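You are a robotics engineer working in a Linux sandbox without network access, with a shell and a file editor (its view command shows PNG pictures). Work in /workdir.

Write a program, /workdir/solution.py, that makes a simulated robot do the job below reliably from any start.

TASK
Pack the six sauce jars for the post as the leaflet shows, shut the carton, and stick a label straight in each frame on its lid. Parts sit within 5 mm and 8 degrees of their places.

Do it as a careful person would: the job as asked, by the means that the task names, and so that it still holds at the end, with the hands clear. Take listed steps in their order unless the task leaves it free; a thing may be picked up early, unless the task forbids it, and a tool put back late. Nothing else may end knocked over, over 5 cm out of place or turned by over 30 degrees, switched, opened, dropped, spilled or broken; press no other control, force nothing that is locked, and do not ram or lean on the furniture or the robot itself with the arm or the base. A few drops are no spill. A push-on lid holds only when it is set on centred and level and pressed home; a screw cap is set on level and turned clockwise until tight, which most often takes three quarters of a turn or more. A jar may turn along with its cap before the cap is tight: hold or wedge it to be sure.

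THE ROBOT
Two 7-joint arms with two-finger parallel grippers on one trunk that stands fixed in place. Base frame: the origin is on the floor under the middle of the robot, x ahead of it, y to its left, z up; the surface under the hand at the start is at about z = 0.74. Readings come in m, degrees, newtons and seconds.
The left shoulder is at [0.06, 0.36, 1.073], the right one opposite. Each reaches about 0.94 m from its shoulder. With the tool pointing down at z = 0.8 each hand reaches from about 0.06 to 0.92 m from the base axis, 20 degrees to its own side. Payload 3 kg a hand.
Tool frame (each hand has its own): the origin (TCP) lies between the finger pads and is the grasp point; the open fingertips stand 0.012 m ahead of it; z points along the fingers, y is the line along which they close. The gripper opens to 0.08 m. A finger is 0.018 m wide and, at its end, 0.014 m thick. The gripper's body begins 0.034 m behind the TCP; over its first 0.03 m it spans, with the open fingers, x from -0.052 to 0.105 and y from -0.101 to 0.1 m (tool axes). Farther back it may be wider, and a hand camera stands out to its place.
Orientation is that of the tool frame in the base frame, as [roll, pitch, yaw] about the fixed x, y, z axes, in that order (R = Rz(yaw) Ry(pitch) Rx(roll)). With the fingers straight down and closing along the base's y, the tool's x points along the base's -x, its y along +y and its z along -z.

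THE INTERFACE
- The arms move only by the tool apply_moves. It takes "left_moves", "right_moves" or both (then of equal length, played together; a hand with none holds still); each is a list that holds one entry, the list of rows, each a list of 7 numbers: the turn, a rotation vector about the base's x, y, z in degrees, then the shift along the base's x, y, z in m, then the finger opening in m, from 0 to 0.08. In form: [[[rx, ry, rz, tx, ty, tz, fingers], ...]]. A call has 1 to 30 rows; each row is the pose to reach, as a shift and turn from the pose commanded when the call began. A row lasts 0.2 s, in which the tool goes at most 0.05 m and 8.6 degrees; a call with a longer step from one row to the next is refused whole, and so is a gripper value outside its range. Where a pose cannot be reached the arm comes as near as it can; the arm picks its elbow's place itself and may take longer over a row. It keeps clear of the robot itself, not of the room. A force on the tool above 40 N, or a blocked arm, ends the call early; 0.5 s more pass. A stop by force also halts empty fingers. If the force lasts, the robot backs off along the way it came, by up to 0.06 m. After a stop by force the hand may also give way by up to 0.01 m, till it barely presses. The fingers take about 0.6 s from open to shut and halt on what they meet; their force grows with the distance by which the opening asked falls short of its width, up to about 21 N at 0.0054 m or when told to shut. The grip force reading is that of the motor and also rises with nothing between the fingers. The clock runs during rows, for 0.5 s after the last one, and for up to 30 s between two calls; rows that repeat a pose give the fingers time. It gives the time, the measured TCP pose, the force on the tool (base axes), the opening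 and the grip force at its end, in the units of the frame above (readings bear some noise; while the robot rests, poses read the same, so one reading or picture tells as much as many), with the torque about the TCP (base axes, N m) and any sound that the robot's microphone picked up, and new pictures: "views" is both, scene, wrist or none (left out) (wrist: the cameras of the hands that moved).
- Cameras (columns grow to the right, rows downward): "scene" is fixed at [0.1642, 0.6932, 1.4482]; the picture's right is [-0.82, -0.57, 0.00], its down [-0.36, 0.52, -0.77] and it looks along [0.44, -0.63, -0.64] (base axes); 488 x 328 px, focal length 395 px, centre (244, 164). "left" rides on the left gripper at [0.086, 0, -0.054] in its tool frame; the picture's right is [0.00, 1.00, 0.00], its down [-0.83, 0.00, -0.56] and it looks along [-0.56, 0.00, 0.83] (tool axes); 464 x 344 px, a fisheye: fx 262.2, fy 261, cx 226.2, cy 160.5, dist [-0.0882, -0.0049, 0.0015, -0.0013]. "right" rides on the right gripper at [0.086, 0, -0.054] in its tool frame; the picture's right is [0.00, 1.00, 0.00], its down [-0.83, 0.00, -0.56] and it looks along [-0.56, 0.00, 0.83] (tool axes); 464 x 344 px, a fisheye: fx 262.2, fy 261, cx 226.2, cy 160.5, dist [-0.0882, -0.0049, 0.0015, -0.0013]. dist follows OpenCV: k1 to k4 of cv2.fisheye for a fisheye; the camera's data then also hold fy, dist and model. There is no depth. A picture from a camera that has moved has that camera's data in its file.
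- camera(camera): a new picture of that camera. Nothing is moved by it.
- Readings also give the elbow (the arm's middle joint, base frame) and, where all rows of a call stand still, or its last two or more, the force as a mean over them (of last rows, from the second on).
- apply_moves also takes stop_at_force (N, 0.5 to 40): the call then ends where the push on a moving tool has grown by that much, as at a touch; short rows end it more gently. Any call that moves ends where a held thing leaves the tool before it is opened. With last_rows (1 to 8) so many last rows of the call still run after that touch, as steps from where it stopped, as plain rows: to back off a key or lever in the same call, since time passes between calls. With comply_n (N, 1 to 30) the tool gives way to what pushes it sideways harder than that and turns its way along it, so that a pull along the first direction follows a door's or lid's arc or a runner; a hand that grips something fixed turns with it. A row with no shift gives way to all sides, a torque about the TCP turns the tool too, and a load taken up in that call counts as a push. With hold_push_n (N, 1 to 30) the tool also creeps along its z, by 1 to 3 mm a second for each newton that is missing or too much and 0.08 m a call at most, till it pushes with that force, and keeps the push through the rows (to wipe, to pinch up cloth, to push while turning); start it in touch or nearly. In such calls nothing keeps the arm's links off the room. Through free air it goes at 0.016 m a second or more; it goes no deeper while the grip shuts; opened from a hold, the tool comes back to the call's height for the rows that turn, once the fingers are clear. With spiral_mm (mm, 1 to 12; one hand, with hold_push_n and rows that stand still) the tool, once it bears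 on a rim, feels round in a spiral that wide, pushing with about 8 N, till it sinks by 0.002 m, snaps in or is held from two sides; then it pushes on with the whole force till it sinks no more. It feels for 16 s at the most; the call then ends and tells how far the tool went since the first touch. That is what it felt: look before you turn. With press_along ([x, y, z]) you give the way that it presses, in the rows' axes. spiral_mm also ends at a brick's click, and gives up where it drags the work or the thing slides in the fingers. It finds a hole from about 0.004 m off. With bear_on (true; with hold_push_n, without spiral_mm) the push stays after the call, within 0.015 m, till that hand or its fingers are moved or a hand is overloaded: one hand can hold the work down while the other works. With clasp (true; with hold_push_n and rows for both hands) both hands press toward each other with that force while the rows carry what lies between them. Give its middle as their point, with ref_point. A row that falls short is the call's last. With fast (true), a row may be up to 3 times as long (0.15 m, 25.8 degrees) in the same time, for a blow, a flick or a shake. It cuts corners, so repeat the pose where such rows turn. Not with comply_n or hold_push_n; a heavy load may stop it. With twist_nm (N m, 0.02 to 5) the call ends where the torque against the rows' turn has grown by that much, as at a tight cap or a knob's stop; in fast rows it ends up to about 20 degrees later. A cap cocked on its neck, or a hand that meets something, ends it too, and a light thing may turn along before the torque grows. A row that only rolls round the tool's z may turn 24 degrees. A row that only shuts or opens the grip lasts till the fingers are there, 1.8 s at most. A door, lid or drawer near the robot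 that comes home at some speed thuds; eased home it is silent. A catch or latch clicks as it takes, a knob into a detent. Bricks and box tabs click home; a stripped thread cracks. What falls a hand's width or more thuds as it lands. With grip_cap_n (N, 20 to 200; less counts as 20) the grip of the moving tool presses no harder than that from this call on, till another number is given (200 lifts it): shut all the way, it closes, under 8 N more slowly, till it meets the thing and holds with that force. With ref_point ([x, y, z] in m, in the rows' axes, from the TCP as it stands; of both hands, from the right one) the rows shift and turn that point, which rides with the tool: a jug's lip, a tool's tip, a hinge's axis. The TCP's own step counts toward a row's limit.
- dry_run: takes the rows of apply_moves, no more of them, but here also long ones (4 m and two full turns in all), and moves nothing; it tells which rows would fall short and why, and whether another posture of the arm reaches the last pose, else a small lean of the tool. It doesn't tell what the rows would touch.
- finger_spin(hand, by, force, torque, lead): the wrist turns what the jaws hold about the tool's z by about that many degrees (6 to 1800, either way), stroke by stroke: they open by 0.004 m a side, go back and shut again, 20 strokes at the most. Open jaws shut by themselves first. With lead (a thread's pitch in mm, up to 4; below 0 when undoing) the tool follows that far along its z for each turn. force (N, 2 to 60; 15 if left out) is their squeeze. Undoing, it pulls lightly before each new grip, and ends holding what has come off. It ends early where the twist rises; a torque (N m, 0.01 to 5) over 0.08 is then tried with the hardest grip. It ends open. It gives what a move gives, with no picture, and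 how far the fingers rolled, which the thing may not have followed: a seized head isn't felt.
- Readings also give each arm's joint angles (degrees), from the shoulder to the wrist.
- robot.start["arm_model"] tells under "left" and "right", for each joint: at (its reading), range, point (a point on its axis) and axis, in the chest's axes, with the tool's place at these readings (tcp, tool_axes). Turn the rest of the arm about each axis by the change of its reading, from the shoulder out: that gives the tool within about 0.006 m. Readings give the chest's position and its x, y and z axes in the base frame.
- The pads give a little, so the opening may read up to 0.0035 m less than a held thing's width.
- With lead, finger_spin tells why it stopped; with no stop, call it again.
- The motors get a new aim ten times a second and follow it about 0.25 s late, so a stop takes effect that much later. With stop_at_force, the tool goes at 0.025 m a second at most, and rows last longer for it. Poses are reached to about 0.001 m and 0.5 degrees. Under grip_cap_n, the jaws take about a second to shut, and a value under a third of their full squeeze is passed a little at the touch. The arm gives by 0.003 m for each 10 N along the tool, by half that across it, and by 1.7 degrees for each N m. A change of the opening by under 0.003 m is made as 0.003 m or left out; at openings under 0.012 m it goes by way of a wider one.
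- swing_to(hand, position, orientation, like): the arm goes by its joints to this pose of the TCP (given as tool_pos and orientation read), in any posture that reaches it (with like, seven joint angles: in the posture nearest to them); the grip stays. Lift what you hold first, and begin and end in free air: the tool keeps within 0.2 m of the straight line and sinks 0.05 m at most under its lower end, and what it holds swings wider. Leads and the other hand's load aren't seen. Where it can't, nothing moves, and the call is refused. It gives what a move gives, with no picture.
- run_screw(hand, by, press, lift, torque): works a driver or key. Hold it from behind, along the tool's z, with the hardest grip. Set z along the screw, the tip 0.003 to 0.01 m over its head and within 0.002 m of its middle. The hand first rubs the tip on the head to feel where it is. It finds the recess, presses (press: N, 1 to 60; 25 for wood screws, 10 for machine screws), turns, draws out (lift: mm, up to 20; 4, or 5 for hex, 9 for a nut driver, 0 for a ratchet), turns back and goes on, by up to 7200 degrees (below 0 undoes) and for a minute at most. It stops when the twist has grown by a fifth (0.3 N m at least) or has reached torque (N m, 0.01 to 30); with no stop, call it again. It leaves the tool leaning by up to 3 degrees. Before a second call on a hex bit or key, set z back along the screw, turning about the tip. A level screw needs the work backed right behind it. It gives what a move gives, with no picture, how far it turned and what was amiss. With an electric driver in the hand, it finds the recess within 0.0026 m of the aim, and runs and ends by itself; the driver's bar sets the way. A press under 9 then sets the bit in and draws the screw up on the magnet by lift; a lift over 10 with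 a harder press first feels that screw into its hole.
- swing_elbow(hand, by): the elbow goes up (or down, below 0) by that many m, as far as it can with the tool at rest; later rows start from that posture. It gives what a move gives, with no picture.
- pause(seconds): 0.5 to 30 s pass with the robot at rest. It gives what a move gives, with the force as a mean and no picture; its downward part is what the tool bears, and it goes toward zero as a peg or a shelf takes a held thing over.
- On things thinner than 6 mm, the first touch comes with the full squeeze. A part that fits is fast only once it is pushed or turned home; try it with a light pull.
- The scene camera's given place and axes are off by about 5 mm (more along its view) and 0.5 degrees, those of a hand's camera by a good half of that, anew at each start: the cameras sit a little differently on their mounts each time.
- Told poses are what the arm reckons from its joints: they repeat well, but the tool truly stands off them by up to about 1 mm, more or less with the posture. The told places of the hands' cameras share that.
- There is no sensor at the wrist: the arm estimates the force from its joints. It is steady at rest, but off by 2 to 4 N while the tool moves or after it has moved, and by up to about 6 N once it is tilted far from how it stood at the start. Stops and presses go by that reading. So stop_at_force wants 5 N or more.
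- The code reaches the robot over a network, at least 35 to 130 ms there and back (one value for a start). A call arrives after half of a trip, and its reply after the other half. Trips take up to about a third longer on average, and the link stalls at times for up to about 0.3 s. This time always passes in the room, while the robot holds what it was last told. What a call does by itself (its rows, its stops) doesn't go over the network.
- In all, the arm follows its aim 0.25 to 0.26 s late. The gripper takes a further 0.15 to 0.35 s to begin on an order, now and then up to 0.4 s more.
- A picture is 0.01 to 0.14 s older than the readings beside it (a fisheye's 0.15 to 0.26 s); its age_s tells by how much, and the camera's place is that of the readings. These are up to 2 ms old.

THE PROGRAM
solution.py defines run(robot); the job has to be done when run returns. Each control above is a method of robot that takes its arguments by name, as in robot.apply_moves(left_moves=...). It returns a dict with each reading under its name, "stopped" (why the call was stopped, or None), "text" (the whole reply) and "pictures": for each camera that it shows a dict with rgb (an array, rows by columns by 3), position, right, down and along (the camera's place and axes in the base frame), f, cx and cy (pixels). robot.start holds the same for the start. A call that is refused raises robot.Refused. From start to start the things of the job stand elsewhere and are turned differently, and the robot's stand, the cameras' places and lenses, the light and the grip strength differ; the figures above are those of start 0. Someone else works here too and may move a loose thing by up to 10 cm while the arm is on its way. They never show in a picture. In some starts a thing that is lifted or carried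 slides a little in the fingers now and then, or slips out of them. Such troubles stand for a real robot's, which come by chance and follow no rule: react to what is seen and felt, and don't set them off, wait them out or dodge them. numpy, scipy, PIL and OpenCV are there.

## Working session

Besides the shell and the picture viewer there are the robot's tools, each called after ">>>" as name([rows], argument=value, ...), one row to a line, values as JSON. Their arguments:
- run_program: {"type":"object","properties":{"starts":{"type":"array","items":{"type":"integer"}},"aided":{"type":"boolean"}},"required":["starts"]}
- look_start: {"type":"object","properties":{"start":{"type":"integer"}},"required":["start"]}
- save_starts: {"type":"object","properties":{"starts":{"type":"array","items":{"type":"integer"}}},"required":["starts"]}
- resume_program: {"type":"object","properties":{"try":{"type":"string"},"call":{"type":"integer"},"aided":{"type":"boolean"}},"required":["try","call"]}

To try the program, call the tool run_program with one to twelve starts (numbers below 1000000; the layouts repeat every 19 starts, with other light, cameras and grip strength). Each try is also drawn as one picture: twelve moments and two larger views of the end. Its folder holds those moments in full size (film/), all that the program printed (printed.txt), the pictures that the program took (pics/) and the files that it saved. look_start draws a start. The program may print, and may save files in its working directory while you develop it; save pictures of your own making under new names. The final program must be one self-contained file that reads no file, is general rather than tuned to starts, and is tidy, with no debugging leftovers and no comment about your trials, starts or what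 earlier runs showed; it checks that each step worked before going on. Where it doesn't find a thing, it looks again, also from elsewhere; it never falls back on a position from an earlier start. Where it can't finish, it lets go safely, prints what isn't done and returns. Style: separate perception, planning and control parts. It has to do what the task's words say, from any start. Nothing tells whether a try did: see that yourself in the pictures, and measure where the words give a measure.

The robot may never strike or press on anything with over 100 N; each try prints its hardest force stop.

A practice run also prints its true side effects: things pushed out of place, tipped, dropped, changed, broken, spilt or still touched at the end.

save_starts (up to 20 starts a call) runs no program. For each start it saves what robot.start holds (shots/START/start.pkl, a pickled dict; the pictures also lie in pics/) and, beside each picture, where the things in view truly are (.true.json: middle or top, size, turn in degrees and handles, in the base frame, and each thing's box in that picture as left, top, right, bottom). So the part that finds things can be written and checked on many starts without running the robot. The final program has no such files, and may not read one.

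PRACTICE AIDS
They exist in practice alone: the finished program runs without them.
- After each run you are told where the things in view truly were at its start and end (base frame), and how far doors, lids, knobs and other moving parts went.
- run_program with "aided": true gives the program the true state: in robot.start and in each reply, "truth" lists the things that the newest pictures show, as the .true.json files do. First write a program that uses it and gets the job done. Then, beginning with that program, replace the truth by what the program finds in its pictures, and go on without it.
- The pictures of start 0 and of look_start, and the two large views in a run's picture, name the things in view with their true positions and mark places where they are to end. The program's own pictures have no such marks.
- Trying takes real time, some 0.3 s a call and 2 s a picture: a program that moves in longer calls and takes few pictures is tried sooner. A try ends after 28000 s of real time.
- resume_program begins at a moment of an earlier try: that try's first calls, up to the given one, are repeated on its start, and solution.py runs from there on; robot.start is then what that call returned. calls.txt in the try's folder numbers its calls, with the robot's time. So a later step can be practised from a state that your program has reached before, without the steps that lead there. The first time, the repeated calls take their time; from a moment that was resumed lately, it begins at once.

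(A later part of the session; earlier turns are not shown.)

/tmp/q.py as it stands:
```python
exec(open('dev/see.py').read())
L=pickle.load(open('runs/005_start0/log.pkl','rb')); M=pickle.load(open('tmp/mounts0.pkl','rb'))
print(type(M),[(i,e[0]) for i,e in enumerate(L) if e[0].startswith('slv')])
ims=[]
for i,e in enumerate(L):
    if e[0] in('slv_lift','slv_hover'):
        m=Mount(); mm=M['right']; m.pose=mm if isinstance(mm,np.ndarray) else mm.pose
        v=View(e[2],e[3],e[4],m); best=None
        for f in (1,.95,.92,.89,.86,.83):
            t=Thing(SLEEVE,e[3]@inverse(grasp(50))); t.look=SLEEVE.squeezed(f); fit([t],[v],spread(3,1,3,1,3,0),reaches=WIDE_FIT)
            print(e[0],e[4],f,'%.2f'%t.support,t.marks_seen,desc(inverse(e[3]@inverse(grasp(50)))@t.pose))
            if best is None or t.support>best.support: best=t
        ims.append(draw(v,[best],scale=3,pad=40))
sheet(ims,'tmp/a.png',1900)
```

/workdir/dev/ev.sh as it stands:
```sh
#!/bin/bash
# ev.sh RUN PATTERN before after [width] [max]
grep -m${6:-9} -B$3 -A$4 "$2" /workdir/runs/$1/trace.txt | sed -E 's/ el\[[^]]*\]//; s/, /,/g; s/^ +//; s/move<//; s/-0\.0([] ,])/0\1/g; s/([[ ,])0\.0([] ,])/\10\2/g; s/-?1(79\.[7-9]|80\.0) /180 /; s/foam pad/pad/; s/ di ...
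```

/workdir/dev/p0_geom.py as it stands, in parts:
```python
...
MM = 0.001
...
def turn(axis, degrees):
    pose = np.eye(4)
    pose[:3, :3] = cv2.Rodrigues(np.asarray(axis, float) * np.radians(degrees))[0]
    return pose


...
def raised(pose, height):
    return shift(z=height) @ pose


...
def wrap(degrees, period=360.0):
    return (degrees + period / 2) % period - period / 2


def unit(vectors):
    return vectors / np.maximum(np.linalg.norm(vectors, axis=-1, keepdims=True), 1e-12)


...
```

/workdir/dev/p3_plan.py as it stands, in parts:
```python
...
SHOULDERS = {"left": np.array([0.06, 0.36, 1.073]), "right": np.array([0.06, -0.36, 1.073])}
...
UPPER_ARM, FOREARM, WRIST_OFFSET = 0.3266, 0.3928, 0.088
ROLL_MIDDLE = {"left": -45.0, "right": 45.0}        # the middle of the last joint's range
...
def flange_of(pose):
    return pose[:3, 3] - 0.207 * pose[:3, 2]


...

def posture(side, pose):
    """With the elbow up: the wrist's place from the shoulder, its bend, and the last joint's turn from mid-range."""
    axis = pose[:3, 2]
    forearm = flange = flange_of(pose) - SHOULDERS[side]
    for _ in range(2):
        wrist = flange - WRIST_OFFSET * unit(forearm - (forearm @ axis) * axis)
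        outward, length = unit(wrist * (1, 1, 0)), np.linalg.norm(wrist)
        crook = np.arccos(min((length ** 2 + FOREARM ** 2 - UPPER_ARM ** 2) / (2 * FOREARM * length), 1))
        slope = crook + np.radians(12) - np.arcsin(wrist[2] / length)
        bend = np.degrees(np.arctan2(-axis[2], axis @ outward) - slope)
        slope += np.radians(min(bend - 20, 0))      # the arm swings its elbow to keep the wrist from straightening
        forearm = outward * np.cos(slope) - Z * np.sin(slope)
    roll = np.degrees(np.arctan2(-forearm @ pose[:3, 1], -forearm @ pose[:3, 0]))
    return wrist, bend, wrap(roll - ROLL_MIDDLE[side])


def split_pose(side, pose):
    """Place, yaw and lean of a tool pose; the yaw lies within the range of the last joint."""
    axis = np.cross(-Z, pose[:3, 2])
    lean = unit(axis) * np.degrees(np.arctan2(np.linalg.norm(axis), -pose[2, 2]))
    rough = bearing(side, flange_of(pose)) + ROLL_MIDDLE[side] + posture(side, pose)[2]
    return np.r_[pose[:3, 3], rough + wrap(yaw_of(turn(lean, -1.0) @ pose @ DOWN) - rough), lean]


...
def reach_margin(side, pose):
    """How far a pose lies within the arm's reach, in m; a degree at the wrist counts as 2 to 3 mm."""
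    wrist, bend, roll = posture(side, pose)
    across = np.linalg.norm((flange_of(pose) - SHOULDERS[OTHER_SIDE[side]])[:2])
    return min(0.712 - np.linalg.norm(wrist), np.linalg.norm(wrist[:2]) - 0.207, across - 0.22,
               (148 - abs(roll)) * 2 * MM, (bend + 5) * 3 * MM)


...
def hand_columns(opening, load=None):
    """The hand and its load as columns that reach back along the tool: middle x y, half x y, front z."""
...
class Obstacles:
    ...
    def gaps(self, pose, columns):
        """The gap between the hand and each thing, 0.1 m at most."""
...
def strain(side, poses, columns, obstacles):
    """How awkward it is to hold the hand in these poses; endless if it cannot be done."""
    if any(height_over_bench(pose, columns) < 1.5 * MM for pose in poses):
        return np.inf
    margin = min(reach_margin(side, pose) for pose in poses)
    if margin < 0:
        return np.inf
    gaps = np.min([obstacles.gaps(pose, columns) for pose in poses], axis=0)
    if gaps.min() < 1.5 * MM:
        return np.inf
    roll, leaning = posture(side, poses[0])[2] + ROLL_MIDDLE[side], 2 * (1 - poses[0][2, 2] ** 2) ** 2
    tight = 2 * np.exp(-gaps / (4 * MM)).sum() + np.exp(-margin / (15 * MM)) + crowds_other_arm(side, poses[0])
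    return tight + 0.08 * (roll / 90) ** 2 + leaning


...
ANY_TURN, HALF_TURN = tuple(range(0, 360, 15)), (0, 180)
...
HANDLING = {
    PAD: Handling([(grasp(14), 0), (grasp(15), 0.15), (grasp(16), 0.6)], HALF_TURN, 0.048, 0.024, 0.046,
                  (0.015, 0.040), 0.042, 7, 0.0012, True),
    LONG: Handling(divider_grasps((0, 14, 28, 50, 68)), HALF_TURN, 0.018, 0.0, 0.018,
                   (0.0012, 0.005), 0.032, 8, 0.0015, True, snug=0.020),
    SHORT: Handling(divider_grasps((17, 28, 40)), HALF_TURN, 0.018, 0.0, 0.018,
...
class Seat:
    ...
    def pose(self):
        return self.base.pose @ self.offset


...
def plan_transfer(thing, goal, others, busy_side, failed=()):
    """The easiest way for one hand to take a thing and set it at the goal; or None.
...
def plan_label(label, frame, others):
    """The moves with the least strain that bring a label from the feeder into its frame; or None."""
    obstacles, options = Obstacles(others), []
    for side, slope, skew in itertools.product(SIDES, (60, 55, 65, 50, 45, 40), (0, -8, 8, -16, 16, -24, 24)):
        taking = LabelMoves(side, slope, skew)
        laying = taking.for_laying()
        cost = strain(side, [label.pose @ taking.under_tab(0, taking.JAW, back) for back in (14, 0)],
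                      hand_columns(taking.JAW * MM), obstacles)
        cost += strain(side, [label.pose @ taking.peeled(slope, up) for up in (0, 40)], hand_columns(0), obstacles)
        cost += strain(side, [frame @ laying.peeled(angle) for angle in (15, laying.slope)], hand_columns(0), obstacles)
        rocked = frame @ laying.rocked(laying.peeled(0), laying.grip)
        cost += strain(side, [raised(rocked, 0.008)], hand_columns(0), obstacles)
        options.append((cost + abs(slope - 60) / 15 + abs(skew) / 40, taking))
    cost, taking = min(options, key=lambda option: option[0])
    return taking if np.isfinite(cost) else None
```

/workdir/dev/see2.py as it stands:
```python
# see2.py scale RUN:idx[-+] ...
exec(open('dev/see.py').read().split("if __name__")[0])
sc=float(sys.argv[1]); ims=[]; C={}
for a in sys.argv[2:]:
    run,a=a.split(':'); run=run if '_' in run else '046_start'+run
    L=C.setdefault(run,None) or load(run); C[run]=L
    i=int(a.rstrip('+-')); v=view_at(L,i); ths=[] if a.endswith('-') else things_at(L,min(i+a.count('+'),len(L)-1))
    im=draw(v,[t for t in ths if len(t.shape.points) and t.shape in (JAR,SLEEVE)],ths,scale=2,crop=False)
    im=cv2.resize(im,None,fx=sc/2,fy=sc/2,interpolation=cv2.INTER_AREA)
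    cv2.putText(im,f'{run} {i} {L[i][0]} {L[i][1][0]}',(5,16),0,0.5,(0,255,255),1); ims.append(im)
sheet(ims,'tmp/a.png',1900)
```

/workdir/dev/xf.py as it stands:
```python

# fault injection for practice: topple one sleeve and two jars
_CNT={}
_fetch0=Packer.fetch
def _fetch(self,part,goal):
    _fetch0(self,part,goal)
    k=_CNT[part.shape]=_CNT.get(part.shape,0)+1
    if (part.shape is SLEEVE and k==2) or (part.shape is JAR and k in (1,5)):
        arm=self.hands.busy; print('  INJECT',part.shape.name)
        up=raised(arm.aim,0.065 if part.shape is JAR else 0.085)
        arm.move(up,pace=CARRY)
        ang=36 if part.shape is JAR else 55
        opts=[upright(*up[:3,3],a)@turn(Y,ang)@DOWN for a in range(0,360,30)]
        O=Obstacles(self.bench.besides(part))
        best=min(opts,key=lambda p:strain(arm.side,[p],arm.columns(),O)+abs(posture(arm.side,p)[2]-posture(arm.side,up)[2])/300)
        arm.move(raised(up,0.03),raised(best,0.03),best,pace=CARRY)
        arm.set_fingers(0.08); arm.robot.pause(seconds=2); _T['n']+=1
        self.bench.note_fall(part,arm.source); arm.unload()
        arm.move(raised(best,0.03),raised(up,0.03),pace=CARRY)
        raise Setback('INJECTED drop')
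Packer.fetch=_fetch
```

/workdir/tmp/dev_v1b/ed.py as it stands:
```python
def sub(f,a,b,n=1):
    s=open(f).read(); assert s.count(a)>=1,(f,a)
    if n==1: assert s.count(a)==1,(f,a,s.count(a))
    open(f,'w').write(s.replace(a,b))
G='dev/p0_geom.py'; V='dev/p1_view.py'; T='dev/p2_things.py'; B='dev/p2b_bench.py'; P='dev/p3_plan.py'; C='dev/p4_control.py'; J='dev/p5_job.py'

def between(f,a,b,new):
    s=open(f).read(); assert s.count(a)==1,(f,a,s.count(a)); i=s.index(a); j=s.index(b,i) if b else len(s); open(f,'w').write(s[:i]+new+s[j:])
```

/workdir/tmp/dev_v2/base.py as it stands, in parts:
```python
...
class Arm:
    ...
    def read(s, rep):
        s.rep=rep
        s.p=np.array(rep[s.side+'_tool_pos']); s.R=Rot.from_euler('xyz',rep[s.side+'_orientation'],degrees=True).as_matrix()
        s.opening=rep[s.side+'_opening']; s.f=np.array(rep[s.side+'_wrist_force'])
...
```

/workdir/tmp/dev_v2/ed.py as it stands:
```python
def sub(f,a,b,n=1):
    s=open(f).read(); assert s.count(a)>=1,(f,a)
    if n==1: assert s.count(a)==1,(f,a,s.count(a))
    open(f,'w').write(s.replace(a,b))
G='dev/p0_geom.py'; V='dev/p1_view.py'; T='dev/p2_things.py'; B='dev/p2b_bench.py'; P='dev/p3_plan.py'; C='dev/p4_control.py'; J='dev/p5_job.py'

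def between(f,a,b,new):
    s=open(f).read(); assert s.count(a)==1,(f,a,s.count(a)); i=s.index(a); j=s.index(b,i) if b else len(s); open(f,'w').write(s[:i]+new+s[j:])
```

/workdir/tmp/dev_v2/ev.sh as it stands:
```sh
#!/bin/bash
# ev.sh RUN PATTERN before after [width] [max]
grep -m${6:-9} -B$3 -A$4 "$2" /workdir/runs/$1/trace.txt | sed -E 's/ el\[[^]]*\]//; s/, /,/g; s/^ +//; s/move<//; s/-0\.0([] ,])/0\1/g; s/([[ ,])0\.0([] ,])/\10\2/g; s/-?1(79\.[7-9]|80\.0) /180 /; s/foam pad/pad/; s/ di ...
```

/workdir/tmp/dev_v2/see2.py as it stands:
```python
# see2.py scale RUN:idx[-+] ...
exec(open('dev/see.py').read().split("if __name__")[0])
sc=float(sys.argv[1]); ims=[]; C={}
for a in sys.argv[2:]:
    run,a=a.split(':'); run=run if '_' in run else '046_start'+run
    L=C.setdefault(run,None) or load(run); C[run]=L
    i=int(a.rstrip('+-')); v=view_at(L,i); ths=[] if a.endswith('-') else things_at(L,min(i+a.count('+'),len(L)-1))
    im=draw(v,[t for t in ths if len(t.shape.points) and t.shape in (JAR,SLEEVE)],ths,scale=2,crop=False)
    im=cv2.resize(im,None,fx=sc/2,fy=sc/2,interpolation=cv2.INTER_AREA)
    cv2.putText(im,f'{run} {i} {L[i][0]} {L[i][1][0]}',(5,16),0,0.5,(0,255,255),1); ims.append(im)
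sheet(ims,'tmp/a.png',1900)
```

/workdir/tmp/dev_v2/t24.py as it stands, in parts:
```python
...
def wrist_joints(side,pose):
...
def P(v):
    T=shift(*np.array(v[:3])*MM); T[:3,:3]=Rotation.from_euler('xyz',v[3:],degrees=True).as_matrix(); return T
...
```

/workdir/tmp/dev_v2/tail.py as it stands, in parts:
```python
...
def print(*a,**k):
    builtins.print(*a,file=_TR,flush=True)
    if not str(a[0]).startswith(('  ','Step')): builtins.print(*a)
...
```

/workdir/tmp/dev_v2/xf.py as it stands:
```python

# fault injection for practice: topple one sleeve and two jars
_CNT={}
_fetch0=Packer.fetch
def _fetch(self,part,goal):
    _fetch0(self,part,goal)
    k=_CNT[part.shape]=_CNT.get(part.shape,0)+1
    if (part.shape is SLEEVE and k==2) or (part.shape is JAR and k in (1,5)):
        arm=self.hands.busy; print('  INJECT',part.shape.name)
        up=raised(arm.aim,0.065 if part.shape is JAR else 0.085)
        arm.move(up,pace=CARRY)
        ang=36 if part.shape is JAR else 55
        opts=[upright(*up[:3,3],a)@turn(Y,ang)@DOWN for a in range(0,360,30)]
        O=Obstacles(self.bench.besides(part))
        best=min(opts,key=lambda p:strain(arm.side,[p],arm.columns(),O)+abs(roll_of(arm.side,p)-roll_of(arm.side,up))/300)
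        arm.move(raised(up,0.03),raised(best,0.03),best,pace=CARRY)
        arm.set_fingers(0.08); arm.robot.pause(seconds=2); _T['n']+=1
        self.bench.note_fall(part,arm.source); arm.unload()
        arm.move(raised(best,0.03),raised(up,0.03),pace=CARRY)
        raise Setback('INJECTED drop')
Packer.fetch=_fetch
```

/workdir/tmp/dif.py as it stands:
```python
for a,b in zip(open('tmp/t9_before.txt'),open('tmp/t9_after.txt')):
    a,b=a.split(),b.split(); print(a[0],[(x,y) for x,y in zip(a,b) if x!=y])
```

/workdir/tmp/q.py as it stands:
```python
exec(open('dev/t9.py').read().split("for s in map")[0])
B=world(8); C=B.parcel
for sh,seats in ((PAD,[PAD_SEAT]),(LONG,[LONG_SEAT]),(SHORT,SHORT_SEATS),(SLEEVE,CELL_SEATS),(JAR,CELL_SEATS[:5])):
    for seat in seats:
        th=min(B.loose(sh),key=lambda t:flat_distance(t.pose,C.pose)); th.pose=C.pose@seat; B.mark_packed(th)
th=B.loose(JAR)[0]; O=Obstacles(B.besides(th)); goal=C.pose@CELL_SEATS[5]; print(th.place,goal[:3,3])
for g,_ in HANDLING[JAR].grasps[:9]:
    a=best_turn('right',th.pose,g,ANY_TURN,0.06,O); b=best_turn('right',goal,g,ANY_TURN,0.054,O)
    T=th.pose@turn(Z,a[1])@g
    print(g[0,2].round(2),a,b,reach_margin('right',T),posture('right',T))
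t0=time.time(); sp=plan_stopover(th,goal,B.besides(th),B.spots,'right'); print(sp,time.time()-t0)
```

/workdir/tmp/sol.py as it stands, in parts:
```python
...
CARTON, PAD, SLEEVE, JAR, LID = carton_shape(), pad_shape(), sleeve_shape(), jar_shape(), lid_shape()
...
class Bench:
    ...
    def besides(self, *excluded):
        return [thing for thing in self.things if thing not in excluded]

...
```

```bash
cd /workdir; cat >> tmp/q.py <<'E'
for g,_ in HANDLING[JAR].grasps[5:9]:
  for a in ANY_TURN:
    T=th.pose@turn(Z,a)@g; m=[reach_margin('right',raised(T,h)) for h in (0,.03,.09)]
    if min(m)>-0.01: print(g[0,2].round(2),a,np.round(m,4),posture('right',T),O.gaps(T,hand_columns(0.06)).min())
p=plan_transfer(th,sp,B.besides(th),'right'); print(p)
E
python3 tmp/q.py | tail -22; grep -c . runs/040_start103/trace.txt; dev/ev.sh 040_start103 "set_down<fetch" 12 0 200 1
```

```text
0.28 (inf, 0) (1.981131964053782, 135) -0.031037398759904633 (array([ 0.724,  0.14 , -0.094]), 55.03690377479233, -57.58677774787188)
-0.28 (inf, 0) (2.240816452103799, 225) -0.13859925219971103 (array([ 0.837,  0.144, -0.046]), 90.67694979155999, -54.45443879694224)
0.41 (inf, 0) (2.0414871215413304, 135) -0.011604980513384766 (array([ 0.701,  0.137, -0.114]), 45.335754039155184, -59.471832826929315)
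-0.41 (inf, 0) (2.5581508323202073, 225) -0.16929644755910822 (array([ 0.868,  0.145, -0.044]), 98.8499098571319, -54.26190132611693)
0.53 (inf, 0) (2.1514279746798977, 135) 0.003033667574947274 (array([ 0.684,  0.127, -0.136]), 26.49586644303569, -64.86755716466628)
-0.53 (inf, 0) (3.0939918467317935, 300) -0.20015422431429586 (array([ 0.899,  0.145, -0.046]), 106.76283799065244, -54.23561587324974)
[[ 1.    -0.     0.     0.431]
 [ 0.     1.     0.    -0.043]
 [-0.    -0.     1.     0.74 ]
 [ 0.     0.     0.     1.   ]] 24.369680166244507
0.53 0 [0.003 0.008 0.015] (array([ 0.684,  0.127, -0.136]), 26.49586644303569, -64.86755716466628) -0.013370104021714568
0.53 15 [0.004 0.01  0.016] (array([ 0.683,  0.126, -0.138]), 25.369675401087747, -36.05670530206865) -0.0012322139583854086
0.53 30 [-0.001  0.004  0.011] (array([ 0.69 ,  0.12 , -0.129]), 29.92482603478217, -10.185996776579202) 0.007137660715180377
0.53 45 [-0.009 -0.005 -0.   ] (array([ 0.704,  0.1  , -0.12 ]), 41.87098090307698, 7.110573838655171) 0.014817548027071201
0.53 345 [-0.004  0.001  0.007] (array([ 0.69 ,  0.141, -0.125]), 33.36395070928501, -87.696134265292) -0.024268435823448925
-0.53 165 [-0.004  0.001  0.007] (array([ 0.69 ,  0.141, -0.125]), 33.36395070928502, 92.30386573470798) -0.024268435823449147
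-0.53 180 [0.003 0.008 0.015] (array([ 0.684,  0.127, -0.136]), 26.495866443035702, 115.13244283533368) -0.013370104021714568
-0.53 195 [0.004 0.008 0.009] (array([ 0.683,  0.126, -0.138]), 25.369675401087747, 143.94329469793138) -0.0012322139583854086
Transfer(side='right', grasp=array([[-0.616,  0.   , -0.788,  0.   ],
       [ 0.   ,  1.   ,  0.   ,  0.   ],
       [ 0.788,  0.   , -0.616,  0.048],
       [ 0.   ,  0.   ,  0.   ,  1.   ]]), turn=225, cost=9.234043849968476)
985
#427 t985.4 r travel<approach n30 [922.0 -202.2 887.5 | 180 32.0 -150.0] e[-0.3,0,-0.1] F[2.5,-3.8,1.6] op0.0596 gf0.1 
#428 t986.6 r travel<approach n3 [922.0 -202.4 865.1 | 180 32.0 -150.0] e[-0.3,-0.2,0] F[1.4,-4.2,1.2] op0.0596 gf0.0 
#429 PIC 144 r locate<approach<pick
confirm jar -> True sup 0.81/77 [922.7 -201.9 740.0 | 0 0 0] moved [0.3 0.2 0 | 0 0.0 0]
#430 t988.6 r approach<pick n6 [922.8 -201.9 836.8 | 180 32.0 -150.0] e[0.1,0,-0.3] F[2.0,-1.9,3.5] op0.0596 gf0.1 
#431 PIC 145 r pick<fetch<pack_one
confirm jar -> True sup 0.86/77 [922.9 -202.0 740.0 | 0 0.0 30.0] moved [0.2 -0.2 0 | 0 0.0 0]
confirm jar -> True sup 0.82/153 [922.8 -201.9 740.0 | 0 0.0 30.0] moved [-0.1 0.1 0 | 0 0.0 0]
#432 t991.5 r pick<fetch n10 [923.0 -201.9 804.6 | 180 32.0 -150.0] e[0.2,0,-0.5] F[3.1,-3.4,4.5] op0.0596 gf0.0 
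#433 t993.1 r set_fingers<pick<fetch n2 [923.0 -201.9 804.9 | 180 32.0 -150.0] e[0.1,0,-0.1] F[3.1,-3.0,5.0] op0.0432 gf27.2 
#434 t995.1 r pick<fetch n7 [923.1 -202.3 824.6 | 180 32.0 -150.0] e[0.2,-0.4,-0.4] F[0.8,-1.4,0.8] op0.0432 gf27.2 
#435 t1001.3 r travel<set_down n24 [521.0 -44.2 855.2 | 180 31.9 -149.9] e[0.5,0,0.1] F[3.4,-4.9,0.2] op0.0432 gf27.1 
#436 t1004.7 r set_down<fetch n14 [520.5 -44.3 804.9 | 180 31.9 -149.9] e[0,-0.1,0.8] F[2.8,-5.0,3.3] op0.0432 gf26.5 
```

```bash
cd /workdir; cat > tmp/e.py <<'E'
exec(open('dev/ed.py').read())
between(P,'def posture(side, pose):','def split_pose','''def wrist_of(side, pose, forearm=None):
    """The wrist's place from the shoulder. It sits beside the tool's axis, on the side from which the forearm comes."""
    axis, flange = pose[:3, 2], flange_of(pose) - SHOULDERS[side]
    forearm = flange if forearm is None else forearm
    return flange - WRIST_OFFSET * unit(forearm - (forearm @ axis) * axis)


def wrist_angles(side, pose):
    """With the elbow up: how far the wrist bends inward, and how far the last joint is turned from mid-range."""
    forearm = None
    for _ in range(2):
        wrist = wrist_of(side, pose, forearm)
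        outward, length = unit(wrist * (1, 1, 0)), np.linalg.norm(wrist)
        crook = np.arccos(min((length ** 2 + FOREARM ** 2 - UPPER_ARM ** 2) / (2 * FOREARM * length), 1))
        slope = crook + np.radians(12) - np.arcsin(wrist[2] / length)
        bend = np.degrees(np.arctan2(-pose[2, 2], pose[:3, 2] @ outward) - slope)
        slope += np.radians(min(bend - 20, 0))      # the arm swings its elbow to keep the wrist from straightening
        forearm = outward * np.cos(slope) - Z * np.sin(slope)
    return bend, wrap(np.degrees(np.arctan2(-forearm @ pose[:3, 1], -forearm @ pose[:3, 0])) - ROLL_MIDDLE[side])


''')
sub(P,'+ posture(side, pose)[2]','+ wrist_angles(side, pose)[1]')
sub(P,'    wrist, bend, roll = posture(side, pose)\n','    wrist, (bend, roll) = wrist_of(side, pose), wrist_angles(side, pose)\n')
sub(P,'posture(side, poses[0])[2]','wrist_angles(side, poses[0])[1]')
sub(P,'abs(slope - 60) / 15','abs(slope - 60) / 8')
sub('dev/xf.py','abs(posture(arm.side,p)[2]-posture(arm.side,up)[2])','abs(wrist_angles(arm.side,p)[1]-wrist_angles(arm.side,up)[1])')
E
python3 tmp/e.py; (python3 dev/t9.py $(seq 0 9) > tmp/t9a.txt 2>&1 & python3 dev/t9.py $(seq 10 18) > tmp/t9b.txt 2>&1; wait); cat tmp/t9a.txt tmp/t9b.txt > tmp/t9_after.txt; python3 tmp/dif.py
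cat > tmp/q.py <<'E'
exec(open('dev/t24.py').read().split("if __name__")[0])
A=[]
for f in sorted(glob.glob('runs/04[056]_*/trace.txt')):
    for l in open(f):
        m=re.match(r'  #(\d+) t\S+ ([lr]) (\S+) n\d+ \[([^|]*)\|([^]]*)\]',l)
        if not m: continue
        side={'l':'left','r':'right'}[m[2]]; T=P([float(x) for x in (m[4]+m[5]).split()])
        if T[2,2]<-0.99: continue
        q=wrist_joints(side,T); b,r=wrist_angles(side,T)
        A.append((q[3],b,wrap(q[2]-ROLL_MIDDLE[side]),r,'out of reach' in l))
A=np.array(A)
for lo,hi in ((-50,-20),(-20,-10),(-10,-5),(-5,0),(0,10),(10,20),(20,90)):
    s=(A[:,1]>=lo)&(A[:,1]<hi); print(lo,hi,s.sum(),A[s,4].sum(),np.percentile(A[s,0]-A[s,1],[0,50,100]).round(),np.percentile(abs(wrap(A[s,2]-A[s,3])),[50,90,100]).round(), abs(A[s,3]).max().round())
E
python3 tmp/q.py
```

```text
0 []
1 [('(55,', '(60,')]
2 [('r12/2t16', 'r15/2t16'), ('21s', '22s')]
3 [('l8/11(-28,30)', 'l8/11(28,30)'), ('24s', '23s')]
4 [('l8/10(-28,30)', 'l8/10(28,30)'), ('21s', '22s')]
5 [('24s', '25s')]
6 [('0)', '8)'), ('20s', '19s')]
7 [('(60,', '(65,'), ('28s', '27s')]
8 [('19s', '20s')]
9 [('29s', '28s')]
10 [('20s', '21s')]
11 [('18s', '19s')]
12 [('18s', '19s')]
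13 []
14 [('(60,', '(65,'), ('(60,', '(65,'), ('20s', '21s')]
15 [('23s', '25s')]
16 [('23s', '24s')]
17 [('(60,', '(65,'), ('(60,', '(65,')]
18 [('l8/11(-28,30)', 'l8/11(28,30)'), ('l8/8(-28,30)', 'l8/8(28,30)')]
-50 -20 120 14.0 [12. 22. 29.] [105. 169. 180.] 130.0
-20 -10 116 0.0 [ 7. 21. 30.] [140. 165. 180.] 148.0
-10 -5 66 0.0 [ 4. 16. 24.] [ 94. 144. 169.] 129.0
-5 0 91 0.0 [ 2. 16. 27.] [ 95. 138. 171.] 147.0
0 10 248 2.0 [-4.  2. 13.] [28. 62. 82.] 153.0
10 20 335 10.0 [-8. -0.  1.] [ 6. 15. 20.] 167.0
20 90 604 1.0 [-19.  -1.  -0.] [0. 2. 6.] 165.0
```

```bash
cd /workdir; cat > tmp/e.py <<'E'
exec(open('dev/ed.py').read())
sub(P,'(bend + 5) * 3 * MM','(bend + 12) * 3 * MM')
sub(P,'abs(slope - 60) / 8','abs(slope - 60) / 12')
E
python3 tmp/e.py; (python3 dev/t9.py $(seq 0 9) > tmp/t9a.txt 2>&1 & python3 dev/t9.py $(seq 10 18) > tmp/t9b.txt 2>&1; wait); cat tmp/t9a.txt tmp/t9b.txt > tmp/t9_after.txt; python3 tmp/dif.py | grep -v "\[\]"; for r in 139 145 150; do echo == $r; grep -n "Setback\|INJECT\|Not done\|Step" runs/046_start$r/trace.txt | cut -c1-150; done
```

```text
1 [('16s', '17s')]
2 [('r12/2t16', 'r15/2t16')]
3 [('24s', '23s')]
4 [('21s', '22s')]
5 [('24s', '25s')]
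6 [('20s', '21s')]
7 [('28s', '30s')]
8 [('19s', '20s')]
9 [('29s', '30s')]
11 [('18s', '19s')]
13 [('23s', '24s')]
14 [('20s', '21s')]
15 [('23s', '24s')]
16 [('23s', '26s')]
17 [('(60,', '(65,'), ('(60,', '(65,'), ('20s', '22s')]
18 [('20s', '21s')]
== 139
1:Step: finding the things.
56:Step: the foam pad.
96:Step: the long divider.
137:Step: the short dividers.
218:Step: the net sleeves.
269:  INJECT net sleeve
274:Setback: INJECTED drop.
399:Setback: the net sleeve slipped out of the fingers.
446:Not done: the net sleeves and what follows, as no hand can bring the net sleeve to its place.
== 145
1:Step: finding the things.
56:Step: the foam pad.
96:Step: the long divider.
137:Step: the short dividers.
218:Step: the net sleeves.
267:  INJECT net sleeve
272:Setback: INJECTED drop.
355:Setback: the hand met something on its way.
467:Step: the jars.
481:  INJECT sauce jar
486:Setback: INJECTED drop.
523:Not done: the jars and what follows, as the sauce jar cannot be found.
== 150
1:Step: finding the things.
56:Step: the foam pad.
95:Step: the long divider.
136:Step: the short dividers.
220:Step: the net sleeves.
267:  INJECT net sleeve
274:Setback: INJECTED drop.
302:Setback: the net sleeve cannot be seen over its place.
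320:Setback: the net sleeve is not where the hand can take it.
500:Step: the jars.
513:  INJECT sauce jar
515:Setback: the sauce jar slipped out of the fingers.
533:Setback: the sauce jar slipped out of the fingers.
585:Not done: the jars and what follows, as the sauce jar cannot be found.
```

```bash
cd /workdir; dev/ev.sh 046_start139 "INJECTED" 2 22 200 1; echo; dev/ev.sh 046_start145 "met something" 8 8 230 1;  echo; tail -42 runs/046_start145/trace.txt | cut -c1-170 | grep -v "travel<"; echo; tail -36 runs/046_start150/trace.txt | cut -c1-170 | grep -v "travel<"
```

```text
#148 t297.1 r set_fingers<pack_one<g n2 [464.3 -202.8 892.7 | -179.5 -54.9 -30.2] e[0.1,0,-0.4] F[0.4,0.9,-1.2] op0.08 gf0.1 ['heard: thud']
#150 t305.4 r pack_one<g n25 [464.4 -202.9 923.0 | 179.6 0.1 -89.5] e[0.2,-0.2,-0.3] F[0.4,-0.9,-1.3] op0.08 gf0.1 
Setback: INJECTED drop.
#151 t306.8 r back_off<recovering n4 [464.5 -202.8 933.3 | 180 0.1 -89.5] e[0.1,0.1,0.3] F[0.5,-1.8,-1.3] op0.08 gf0.0 
#152 t308.4 l back_off<recovering n5 [419.7 499.9 1050.3 | 180 0.2 179.9] e[0.3,-0.1,0.2] F[-0.2,-0.6,-0.8] op0.08 gf0.1 
#153 PIC 51 r locate<pack_one<g
confirm sleeve -> False sup 0.10/67 [496.3 -221.0 740.0 | 0 0.0 150.1] moved [0 0.0 0 | 0 0.0 0] TRUE-est [-44.3,-75.0,0] yaw 0.0
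search sleeve -> True sup 0.87/55 [531.8 -146.0 766.5 | -145.4 90.0 0] moved [6.6 -82.7 26.5 | 4.6 90.0 0] TRUE-est [-0.1,0.4,0.5] yaw 0.0
#154 t316.9 r travel<approach n22 [450.8 -296.3 865.1 | 180 -0.2 135.0] e[-0.3,0.1,0.1] F[-0.7,-1.7,-0.9] op0.068 gf0.3 
#155 PIC 52 r locate<approach<pick
confirm sleeve -> True sup 0.82/67 [452.6 -296.5 740.0 | 0 0.0 0] moved [1.6 -0.1 0 | 0 0.0 0] TRUE-est [-0.6,0.5,0] yaw 0.0
confirm sleeve -> False sup 0.00/0 [349.5 -228.0 740.0 | 0 0.0 0] moved [0 0.0 0 | 0 0.0 0] TRUE-est [1.5,0,0] yaw 0.0
#156 t319.8 r approach<pick n6 [453.0 -296.6 816.8 | 180 -0.1 135.0] e[0.4,-0.1,-0.2] F[-0.3,-1.4,-0.4] op0.068 gf0.0 
#157 PIC 53 r pick<fetch<pack_one
confirm sleeve -> True sup 0.79/67 [452.6 -296.6 740.0 | 0 0 -45.0] moved [0 -0.1 0 | 0 0 0.0] TRUE-est [-0.6,0.6,0] yaw 0.0
confirm sleeve -> True sup 0.81/134 [452.7 -296.6 740.0 | 0 0 -45.0] moved [0.1 0 0.0 | 0 0 0.0] TRUE-est [-0.7,0.6,0] yaw 0.0
#158 t322.7 r pick<fetch n10 [452.4 -296.7 785.1 | 180 -0.1 135.0] e[-0.3,-0.1,0.1] F[-1.2,-1.6,-0.1] op0.068 gf0.1 
#159 t324.8 r shut<pick<fetch n2 [452.9 -296.2 785.6 | 180 -0.4 135.0] e[0.3,0.4,0.6] F[-1.4,-1.3,2.0] op0.0296 gf36.9 
#160 t325.8 r shut<pick<fetch n2 [452.9 -296.2 785.6 | 180 -0.3 135.0] e[0.2,0.3,0.4] F[-1.1,-1.2,2.0] op0.0296 gf37.0 
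#161 t327.8 r pick<fetch n7 [452.7 -296.2 805.2 | 180 -0.2 135.0] e[-0.1,0.2,-0.1] F[-0.2,-2.0,-0.2] op0.0296 gf36.8 
#162 t332.8 r travel<carry n21 [606.3 37.5 864.4 | 180 0.1 159.6] e[-0.3,-0.6,-0.6] F[0.4,-1.6,-1.4] op0.0296 gf36.3 
#163 t334.2 l travel<post_watcher n3 [419.9 499.9 1039.6 | 180 0.2 179.9] e[-0.1,-0.1,-0.4] F[-0.2,-1.1,0.5] op0.08 gf0.0 
#164 t338.1 l travel<post_watcher n16 [468.5 247.6 1002.0 | 180 28.9 120.0] e[-0.4,0.1,0.2] F[-0.9,-1.9,-1.0] op0.08 gf0.0 
#165 PIC 54 r views<locate_parcel<aim
#166 PIC 55 l watch<views<locate_parcel

fit_pair sleeve -> True sup 0.87/61 [677.2 -60.6 755.0 | 0.3 0.2 92.1] moved [0.3 0.4 1.0 | 0.3 0.2 0] TRUE-est [0.7,0.6,-1.0] yaw 0.0
fit_pair carton -> True sup 0.95/104 [646.0 -62.0 740.0 | 0 0.0 -87.9] TRUE-est [1.0,0,0] yaw -0.1
misfit sleeve sits<pack_one<g aside 0.4 high 1.0 lean 0.3 [0.2 0.3 1.0 | 0.3 0.2 0]
STATE after call 192: pack_one sleeve
#193 t384.2 r travel<approach n19 [543.8 -243.2 864.8 | 180 -57.8 -31.9] e[-0.4,0.3,-0.2] F[0.7,1.1,-0.1] op0.0678 gf0.1 
#194 PIC 65 r locate<approach<pick
confirm sleeve -> True sup 0.93/54 [582.7 -268.0 766.5 | -147.8 90.0 0] moved [0 0.3 1.5 | 0.1 0 0] TRUE-est [1.6,0.2,-0.5] yaw 0.0
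#195 t386.7 r approach<pick n7 [543.9 -242.6 814.4 | -179.6 -58.4 -32.5] e[1.1,0.3,15.9] F[-0.4,0.2,0.9] op0.0677 gf0.0 ['stopped in row 6 (right hand): the force on the tool passed its limit at 40 N (the readings are from after t
Setback: the hand met something on its way.
#196 t389.9 r back_off<recovering n13 [543.9 -242.7 865.0 | 180 -58.4 -32.4] e[0,-0.1,0] F[1.2,-0.7,-1.5] op0.0678 gf0.0 
#197 t391.2 l back_off<recovering n4 [419.2 499.1 1049.4 | 180 0.1 179.8] e[-0.1,-0.4,-0.5] F[-0.3,0.6,-1.3] op0.0801 gf0.0 
#198 PIC 66 r locate<pack_one<g
confirm sleeve -> True sup 0.97/61 [582.6 -267.7 766.5 | -147.8 90.0 0] moved [0 -0.2 0.3 | 0 0 0] TRUE-est [1.7,-0.1,-0.5] yaw 0.0
#199 t393.5 r travel<approach n3 [543.0 -242.3 865.3 | 180 -57.9 -32.2] e[0.3,0.3,0.3] F[0.4,0.4,-0.7] op0.0678 gf0.1 
#200 PIC 67 r locate<approach<pick
confirm sleeve -> True sup 0.90/62 [582.2 -267.9 766.5 | -148.2 90.0 0] moved [0 0.4 0.2 | -0.4 0 0] TRUE-est [2.2,0.3,-0.5] yaw 0.0
#201 t396.3 r approach<pick n7 [542.2 -243.0 798.5 | 180 -57.9 -31.7] e[0,0.1,0] F[1.5,1.5,-0.7] op0.0678 gf0.1 

  #264 t530.5 r move<pack_one<g n20 [681.9 -206.7 888.0 | 179.9 -36.1 -90.0] e[-0.2, -0.1, 0.1] F[0.1, 0.8, -0.2] op0.043 gf24.0 el[0.33, -0.33, 1.26] 
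  #265 t531.8 r set_fingers<pack_one<g n2 [681.9 -206.7 888.1 | 179.9 -36.1 -90.0] e[-0.1, -0.1, 0.2] F[0.5, 0.8, 0.6] op0.0801 gf0.1 el[0.33, -0.33, 1.26] 
  #267 t538.4 r move<pack_one<g n17 [682.6 -206.4 918.4 | -179.9 -0.3 -119.8] e[0.5, 0.2, 0.5] F[-0.5, -0.2, -0.5] op0.0801 gf0.0 el[0.29, -0.4, 1.3] 
Setback: INJECTED drop.
  #268 t539.9 r move<back_off<recovering n5 [682.4 -206.4 928.6 | -179.9 -0.3 -119.8] e[-0.2, 0.0, 0.2] F[0.1, 0.4, -1.4] op0.0801 gf0.0 el[0.28, -0.4, 1.31] 
  #269 t541.3 l move<back_off<recovering n4 [419.7 499.7 1050.3 | -179.9 0.1 179.9] e[0.2, -0.7, 0.4] F[-0.4, 1.0, -2.7] op0.0801 gf0.0 el[-0.05, 0.47, 1.36] 
  #270 PIC 87 r locate<pack_one<g
    confirm sauce jar -> False sup 0.00/37 [681.8 -243.8 740.0 | 0.0 0.0 90.0] moved [0.0 0.0 0.0 | 0.0 0.0 0.0] TRUE-est [-0.8, 45.8, -3.0] yaw 0.0
    search sauce jar -> False sup 0.00/37 [681.8 -243.8 740.0 | 0.0 0.0 90.0] moved [0.0 0.0 0.0 | 0.0 0.0 0.0] TRUE-est [-0.8, 45.8, -3.0] yaw 0.0
  #272 PIC 88 r view_of<locate<pack_one
    confirm sauce jar -> False sup 0.21/77 [681.8 -243.8 740.0 | 0.0 0.0 90.0] moved [0.0 0.0 0.0 | 0.0 0.0 0.0] TRUE-est [-0.8, 45.8, -3.0] yaw 0.0
    search sauce jar -> False sup 0.21/77 [681.8 -243.8 740.0 | 0.0 0.0 90.0] moved [0.0 0.0 0.0 | 0.0 0.0 0.0] TRUE-est [-0.8, 45.8, -3.0] yaw 0.0
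  #274 PIC 89 r view_of<locate<pack_one
    confirm sauce jar -> False sup 0.32/77 [681.8 -243.8 740.0 | 0.0 0.0 90.0] moved [0.0 0.0 0.0 | 0.0 0.0 0.0] TRUE-est [-0.8, 45.8, -3.0] yaw 0.0
    search sauce jar -> False sup 0.32/77 [681.8 -243.8 740.0 | 0.0 0.0 90.0] moved [0.0 0.0 0.0 | 0.0 0.0 0.0] TRUE-est [-0.8, 45.8, -3.0] yaw 0.0
  #276 PIC 90 r view_of<locate<pack_one
    confirm sauce jar -> False sup 0.30/79 [681.8 -243.8 740.0 | 0.0 0.0 90.0] moved [0.0 0.0 0.0 | 0.0 0.0 0.0] TRUE-est [-0.8, 45.8, -3.0] yaw 0.0
    search sauce jar -> False sup 0.30/79 [681.8 -243.8 740.0 | 0.0 0.0 90.0] moved [0.0 0.0 0.0 | 0.0 0.0 0.0] TRUE-est [-0.8, 45.8, -3.0] yaw 0.0
    search sauce jar -> False sup 0.30/79 [681.8 -243.8 740.0 | 0.0 0.0 90.0] moved [0.0 0.0 0.0 | 0.0 0.0 0.0] TRUE-est [-0.8, 45.8, -3.0] yaw 0.0
  #280 PIC 91 l sweep<locate<pack_one
  #282 PIC 92 l sweep<locate<pack_one
  #284 PIC 93 l sweep<locate<pack_one
  #288 PIC 94 r sweep<locate<pack_one
  #290 PIC 95 r sweep<locate<pack_one
  #292 PIC 96 r sweep<locate<pack_one
    search sauce jar -> False sup 0.30/79 [681.8 -243.8 740.0 | 0.0 0.0 90.0] moved [0.0 0.0 0.0 | 0.0 0.0 0.0] TRUE-est [-0.8, 45.8, -3.0] yaw 0.0
Not done: the jars and what follows, as the sauce jar cannot be found.
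cpu 71.93165154

  #309 PIC 95 r locate<pack_one<g
    confirm sauce jar -> False sup 0.30/60 [636.4 73.1 754.0 | -0.0 0.0 98.6] moved [0.0 0.0 0.0 | 0.0 0.0 0.0] TRUE-est [-54.4, -20.1, 33.0] yaw 0.0
    search sauce jar -> False sup 0.30/60 [636.4 73.1 754.0 | -0.0 0.0 98.6] moved [0.0 0.0 0.0 | 0.0 0.0 0.0] TRUE-est [-54.4, -20.1, 33.0] yaw 0.0
  #311 PIC 96 r view_of<locate<pack_one
    confirm sauce jar -> False sup 0.24/50 [636.4 73.1 754.0 | -0.0 0.0 98.6] moved [0.0 0.0 0.0 | 0.0 0.0 0.0] TRUE-est [-54.4, -20.1, 33.0] yaw 0.0
    search sauce jar -> False sup 0.24/50 [636.4 73.1 754.0 | -0.0 0.0 98.6] moved [0.0 0.0 0.0 | 0.0 0.0 0.0] TRUE-est [-54.4, -20.1, 33.0] yaw 0.0
  #313 PIC 97 r view_of<locate<pack_one
    confirm sauce jar -> False sup 0.34/47 [636.4 73.1 754.0 | -0.0 0.0 98.6] moved [0.0 0.0 0.0 | 0.0 0.0 0.0] TRUE-est [-54.4, -20.1, 33.0] yaw 0.0
    search sauce jar -> False sup 0.34/47 [636.4 73.1 754.0 | -0.0 0.0 98.6] moved [0.0 0.0 0.0 | 0.0 0.0 0.0] TRUE-est [-54.4, -20.1, 33.0] yaw 0.0
  #315 PIC 98 r view_of<locate<pack_one
    confirm sauce jar -> False sup 0.36/53 [636.4 73.1 754.0 | -0.0 0.0 98.6] moved [0.0 0.0 0.0 | 0.0 0.0 0.0] TRUE-est [-54.4, -20.1, 33.0] yaw 0.0
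    search sauce jar -> False sup 0.36/53 [636.4 73.1 754.0 | -0.0 0.0 98.6] moved [0.0 0.0 0.0 | 0.0 0.0 0.0] TRUE-est [-54.4, -20.1, 33.0] yaw 0.0
    search sauce jar -> False sup 0.36/53 [636.4 73.1 754.0 | -0.0 0.0 98.6] moved [0.0 0.0 0.0 | 0.0 0.0 0.0] TRUE-est [-54.4, -20.1, 33.0] yaw 0.0
  #319 PIC 99 l sweep<locate<pack_one
  #321 PIC 100 l sweep<locate<pack_one
  #323 PIC 101 l sweep<locate<pack_one
  #327 PIC 102 r sweep<locate<pack_one
  #329 PIC 103 r sweep<locate<pack_one
  #331 PIC 104 r sweep<locate<pack_one
    search sauce jar -> False sup 0.36/53 [636.4 73.1 754.0 | -0.0 0.0 98.6] moved [0.0 0.0 0.0 | 0.0 0.0 0.0] TRUE-est [-54.4, -20.1, 33.0] yaw 0.0
Not done: the jars and what follows, as the sauce jar cannot be found.
cpu 95.284237831
```

```bash
cd /workdir; dev/ev.sh 046_start139 "slipped out" 8 14 220 1; echo; dev/ev.sh 046_start150 "slipped out" 7 6 220 2; python3 dev/see2.py 1.35 145:87- 145:88- 145:89- 150:95- 150:96- 150:97- 150:98- 139:78 139:79 && echo ok
```

```text
#212 PIC 71 r pick<fetch<pack_one
confirm sleeve -> True sup 0.82/67 [362.8 -351.7 740.0 | 0 0.0 0] moved [-0.3 0 0.0 | 0 0 0.0] TRUE-est [0.2,0.7,0] yaw 0.0
confirm sleeve -> True sup 0.87/134 [363.0 -351.7 740.0 | 0 0.0 0] moved [0.2 0 0 | 0 0 0.0] TRUE-est [0,0.7,0] yaw 0.0
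#213 t436.4 r pick<fetch n10 [362.9 -352.0 785.3 | 180 -7.9 179.7] e[-0.1,-0.3,-0.2] F[-0.9,-1.0,0.2] op0.0684 gf0.0 
#214 t438.3 r shut<pick<fetch n2 [362.6 -351.6 787.3 | 180 -8.0 180.0] e[-0.4,0.2,1.8] F[-3.8,-1.3,15.1] op0.03 gf37.0 
#215 t439.3 r shut<pick<fetch n2 [362.7 -351.6 787.4 | 180 -8.0 179.9] e[-0.1,0.2,1.4] F[-2.9,-1.1,12.2] op0.03 gf37.0 
#216 t441.3 r pick<fetch n7 [363.0 -351.8 805.5 | 180 -8.0 179.8] e[0.2,-0.1,-0.9] F[-1.6,-1.1,-0.4] op0.03 gf37.2 
#217 t444.1 r travel<carry n23 [424.3 -292.4 879.8 | 180 -7.2 -163.7] e[-196.4,-190.7,14.3] F[-0.3,-1.1,0.3] op0.0 gf19.2 ['stopped in row 8 (right hand): the held thing left the tool; ']
Setback: the sleeve slipped out of the fingers.
#218 t445.3 r set_fingers<back_off<recovering n2 [424.2 -292.2 879.7 | 180 -7.1 -163.6] e[-0.1,0.2,-0.1] F[-0.4,-1.2,-0.1] op0.014 gf0.1 
#219 t446.7 r back_off<recovering n4 [424.1 -292.1 889.9 | 180 -7.1 -163.6] e[-0.1,0.1,0.2] F[-0.4,-0.9,-0.7] op0.014 gf0.0 
#220 t448.3 l back_off<recovering n5 [419.8 499.1 1050.5 | 180 0.2 -179.9] e[-0.2,-0.6,0.5] F[-0.1,-1.2,-0.1] op0.08 gf0.1 
#221 PIC 72 r locate<pack_one<g
confirm sleeve -> False sup 0.15/67 [424.8 -292.0 740.0 | 0 0.0 16.3] moved [0 0.0 0 | 0 0.0 0] TRUE-est [-21.8,-26.0,0] yaw 0.0
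search sleeve -> True sup 0.83/66 [403.8 -318.7 740.0 | 0 0 0.0] moved [-27.6 -19.7 0 | 0 0 -16.3] TRUE-est [-0.8,0.7,0] yaw 0.0
#222 t453.3 r travel<approach n7 [404.0 -318.3 864.8 | 180 0 180.0] e[0.2,0.4,-0.2] F[-1.0,-1.3,0.1] op0.0684 gf0.1 
#223 PIC 73 r locate<approach<pick
confirm sleeve -> True sup 0.88/67 [403.9 -318.5 740.0 | 0 0 0.0] moved [0 0.2 0 | 0 0.0 0] TRUE-est [-0.9,0.5,0] yaw 0.0
#224 t455.8 r approach<pick n4 [404.0 -318.6 816.9 | 180 -0.1 179.9] e[0.1,-0.1,-0.1] F[0,-1.4,-0.9] op0.0684 gf0.1 
#225 PIC 74 r pick<fetch<pack_one
confirm sleeve -> True sup 0.82/67 [403.8 -318.8 740.0 | 0 0.0 0] moved [-0.1 -0.3 0 | 0 0.0 0] TRUE-est [-0.8,0.8,0] yaw 0.0
confirm sleeve -> True sup 0.84/134 [403.8 -318.7 740.0 | 0 0.0 0] moved [0 0.1 0 | 0 0.0 0] TRUE-est [-0.8,0.7,0] yaw 0.0
#226 t458.7 r pick<fetch n10 [403.8 -318.5 784.8 | 180 -0.1 179.9] e[0,0.2,-0.2] F[-0.3,-1.0,-0.6] op0.0684 gf0.1 

confirm jar -> True sup 0.86/149 [556.6 -163.1 740.0 | 0 0 30.0] moved [-0.2 0.1 0 | 0 0 0] TRUE-est [0.4,0.1,0] yaw 0.0
#283 t625.4 r pick<fetch n10 [556.5 -163.1 802.6 | 180 0 -150.2] e[-0.1,0,-0.4] F[-1.4,0.5,1.7] op0.0603 gf0.2 
#284 t626.9 r shut<pick<fetch n2 [556.4 -162.9 802.7 | 180 0 -150.2] e[-0.1,0.2,-0.2] F[-1.9,-0.2,1.9] op0.0428 gf33.9 
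#285 t627.9 r shut<pick<fetch n2 [556.4 -163.0 802.7 | 180 0 -150.2] e[-0.1,0,-0.1] F[-1.7,0.2,1.9] op0.0428 gf34.1 
#286 t629.9 r pick<fetch n7 [557.0 -163.5 822.7 | 180 0 -150.2] e[0.5,-0.5,-0.1] F[-1.3,0.1,-1.4] op0.0428 gf34.5 
INJECT jar
#287 t631.0 r pack_one<g n5 [556.7 -163.4 887.2 | 180 0.2 -150.2] e[0.1,-0.2,-0.6] F[0.4,-1.1,0.2] op0.0304 gf0.1 ['stopped in row 4 (right hand): the held thing left the tool; ']
Setback: the jar slipped out of the fingers.
#288 t632.4 r set_fingers<back_off<recovering n2 [556.5 -163.1 886.8 | 180 0.1 -150.2] e[-0.2,0.3,-0.4] F[-0.8,-0.8,1.1] op0.0444 gf0.1 
#289 t633.9 r back_off<recovering n4 [556.7 -163.0 896.8 | 180 0.1 -150.2] e[0.2,0.1,0] F[2.0,0.5,-1.9] op0.0444 gf0.0 
#290 t635.5 l back_off<recovering n5 [420.4 499.9 1049.5 | 180 -0.2 -179.9] e[0.1,0.5,-0.6] F[0.1,-0.3,-0.7] op0.0798 gf0.1 
#291 PIC 89 r locate<pack_one<g
confirm jar -> True sup 0.91/69 [562.5 -175.2 740.0 | 0 0 30.0] moved [-0.9 -13.5 0 | 0 0 0] TRUE-est [0.5,1.2,0] yaw 0.0
#292 t647.4 r travel<approach n5 [562.3 -175.1 864.8 | 180 0.1 -150.2] e[-0.2,0.1,-0.2] F[-0.3,0.4,1.9] op0.0603 gf0.1 
--
confirm jar -> True sup 0.84/75 [563.1 -174.8 740.0 | 0 0 30.0] moved [0.3 0.3 0 | 0 0 0] TRUE-est [-0.1,0.8,0] yaw 0.0
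confirm jar -> True sup 0.86/150 [563.0 -174.9 740.0 | 0 0 30.0] moved [-0.1 -0.1 0 | 0 0 0] TRUE-est [0,0.9,0] yaw 0.0
#296 t655.4 r pick<fetch n10 [562.9 -174.9 803.7 | 180 0.1 -150.2] e[-0.1,0,0.7] F[1.4,-0.4,1.8] op0.0603 gf0.2 
#297 t656.8 r shut<pick<fetch n2 [562.8 -174.8 803.8 | 180 0 -149.7] e[-0.2,0.1,0.6] F[0.6,0.2,2.1] op0.0426 gf33.7 
#298 t657.8 r shut<pick<fetch n2 [562.8 -174.8 803.8 | 180 0.1 -149.7] e[-0.1,0.1,0.4] F[0.6,0.2,2.0] op0.0426 gf33.6 
#299 t659.8 r pick<fetch n7 [562.8 -174.9 823.2 | 180 0.1 -149.7] e[-0.1,0,-0.3] F[1.0,0.3,-1.4] op0.0426 gf34.1 
#300 t663.6 r travel<carry n17 [637.4 68.6 883.2 | 180 -0.4 -126.6] e[0.4,-0.7,0.2] F[0.9,0.5,0.5] op0.0304 gf0.0 ['stopped in row 16 (right hand): the held thing left the tool; ']
Setback: the jar slipped out of the fingers.
#301 t665.0 r set_fingers<back_off<recovering n2 [637.2 68.7 883.1 | 180 -0.3 -126.6] e[-0.2,0.1,-0.1] F[0.6,1.8,0.6] op0.0444 gf0.0 
#302 t666.4 r back_off<recovering n4 [637.0 68.6 893.2 | 180 -0.3 -126.6] e[-0.2,-0.1,0.1] F[-1.3,-0.2,0.4] op0.0444 gf0.1 
#303 t667.8 l back_off<recovering n4 [420.4 499.3 1059.5 | 180 -0.2 -179.9] e[0,-0.6,0] F[-0.6,0.6,-0.2] op0.0798 gf0.0 
#304 PIC 92 r views<sits<pack_one
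fit_pair jar -> False sup 0.25/52 [637.0 69.3 754.0 | 0 0 98.6] moved [0 0.0 0 | 0 0.0 0] TRUE-est [-55.0,-16.3,33.0] yaw 0.0
fit_pair sleeve -> False sup 0.55/29 [635.1 72.5 754.0 | 0 0 -81.4] TRUE-est [1.9,1.5,0] yaw 0.0
ok
```

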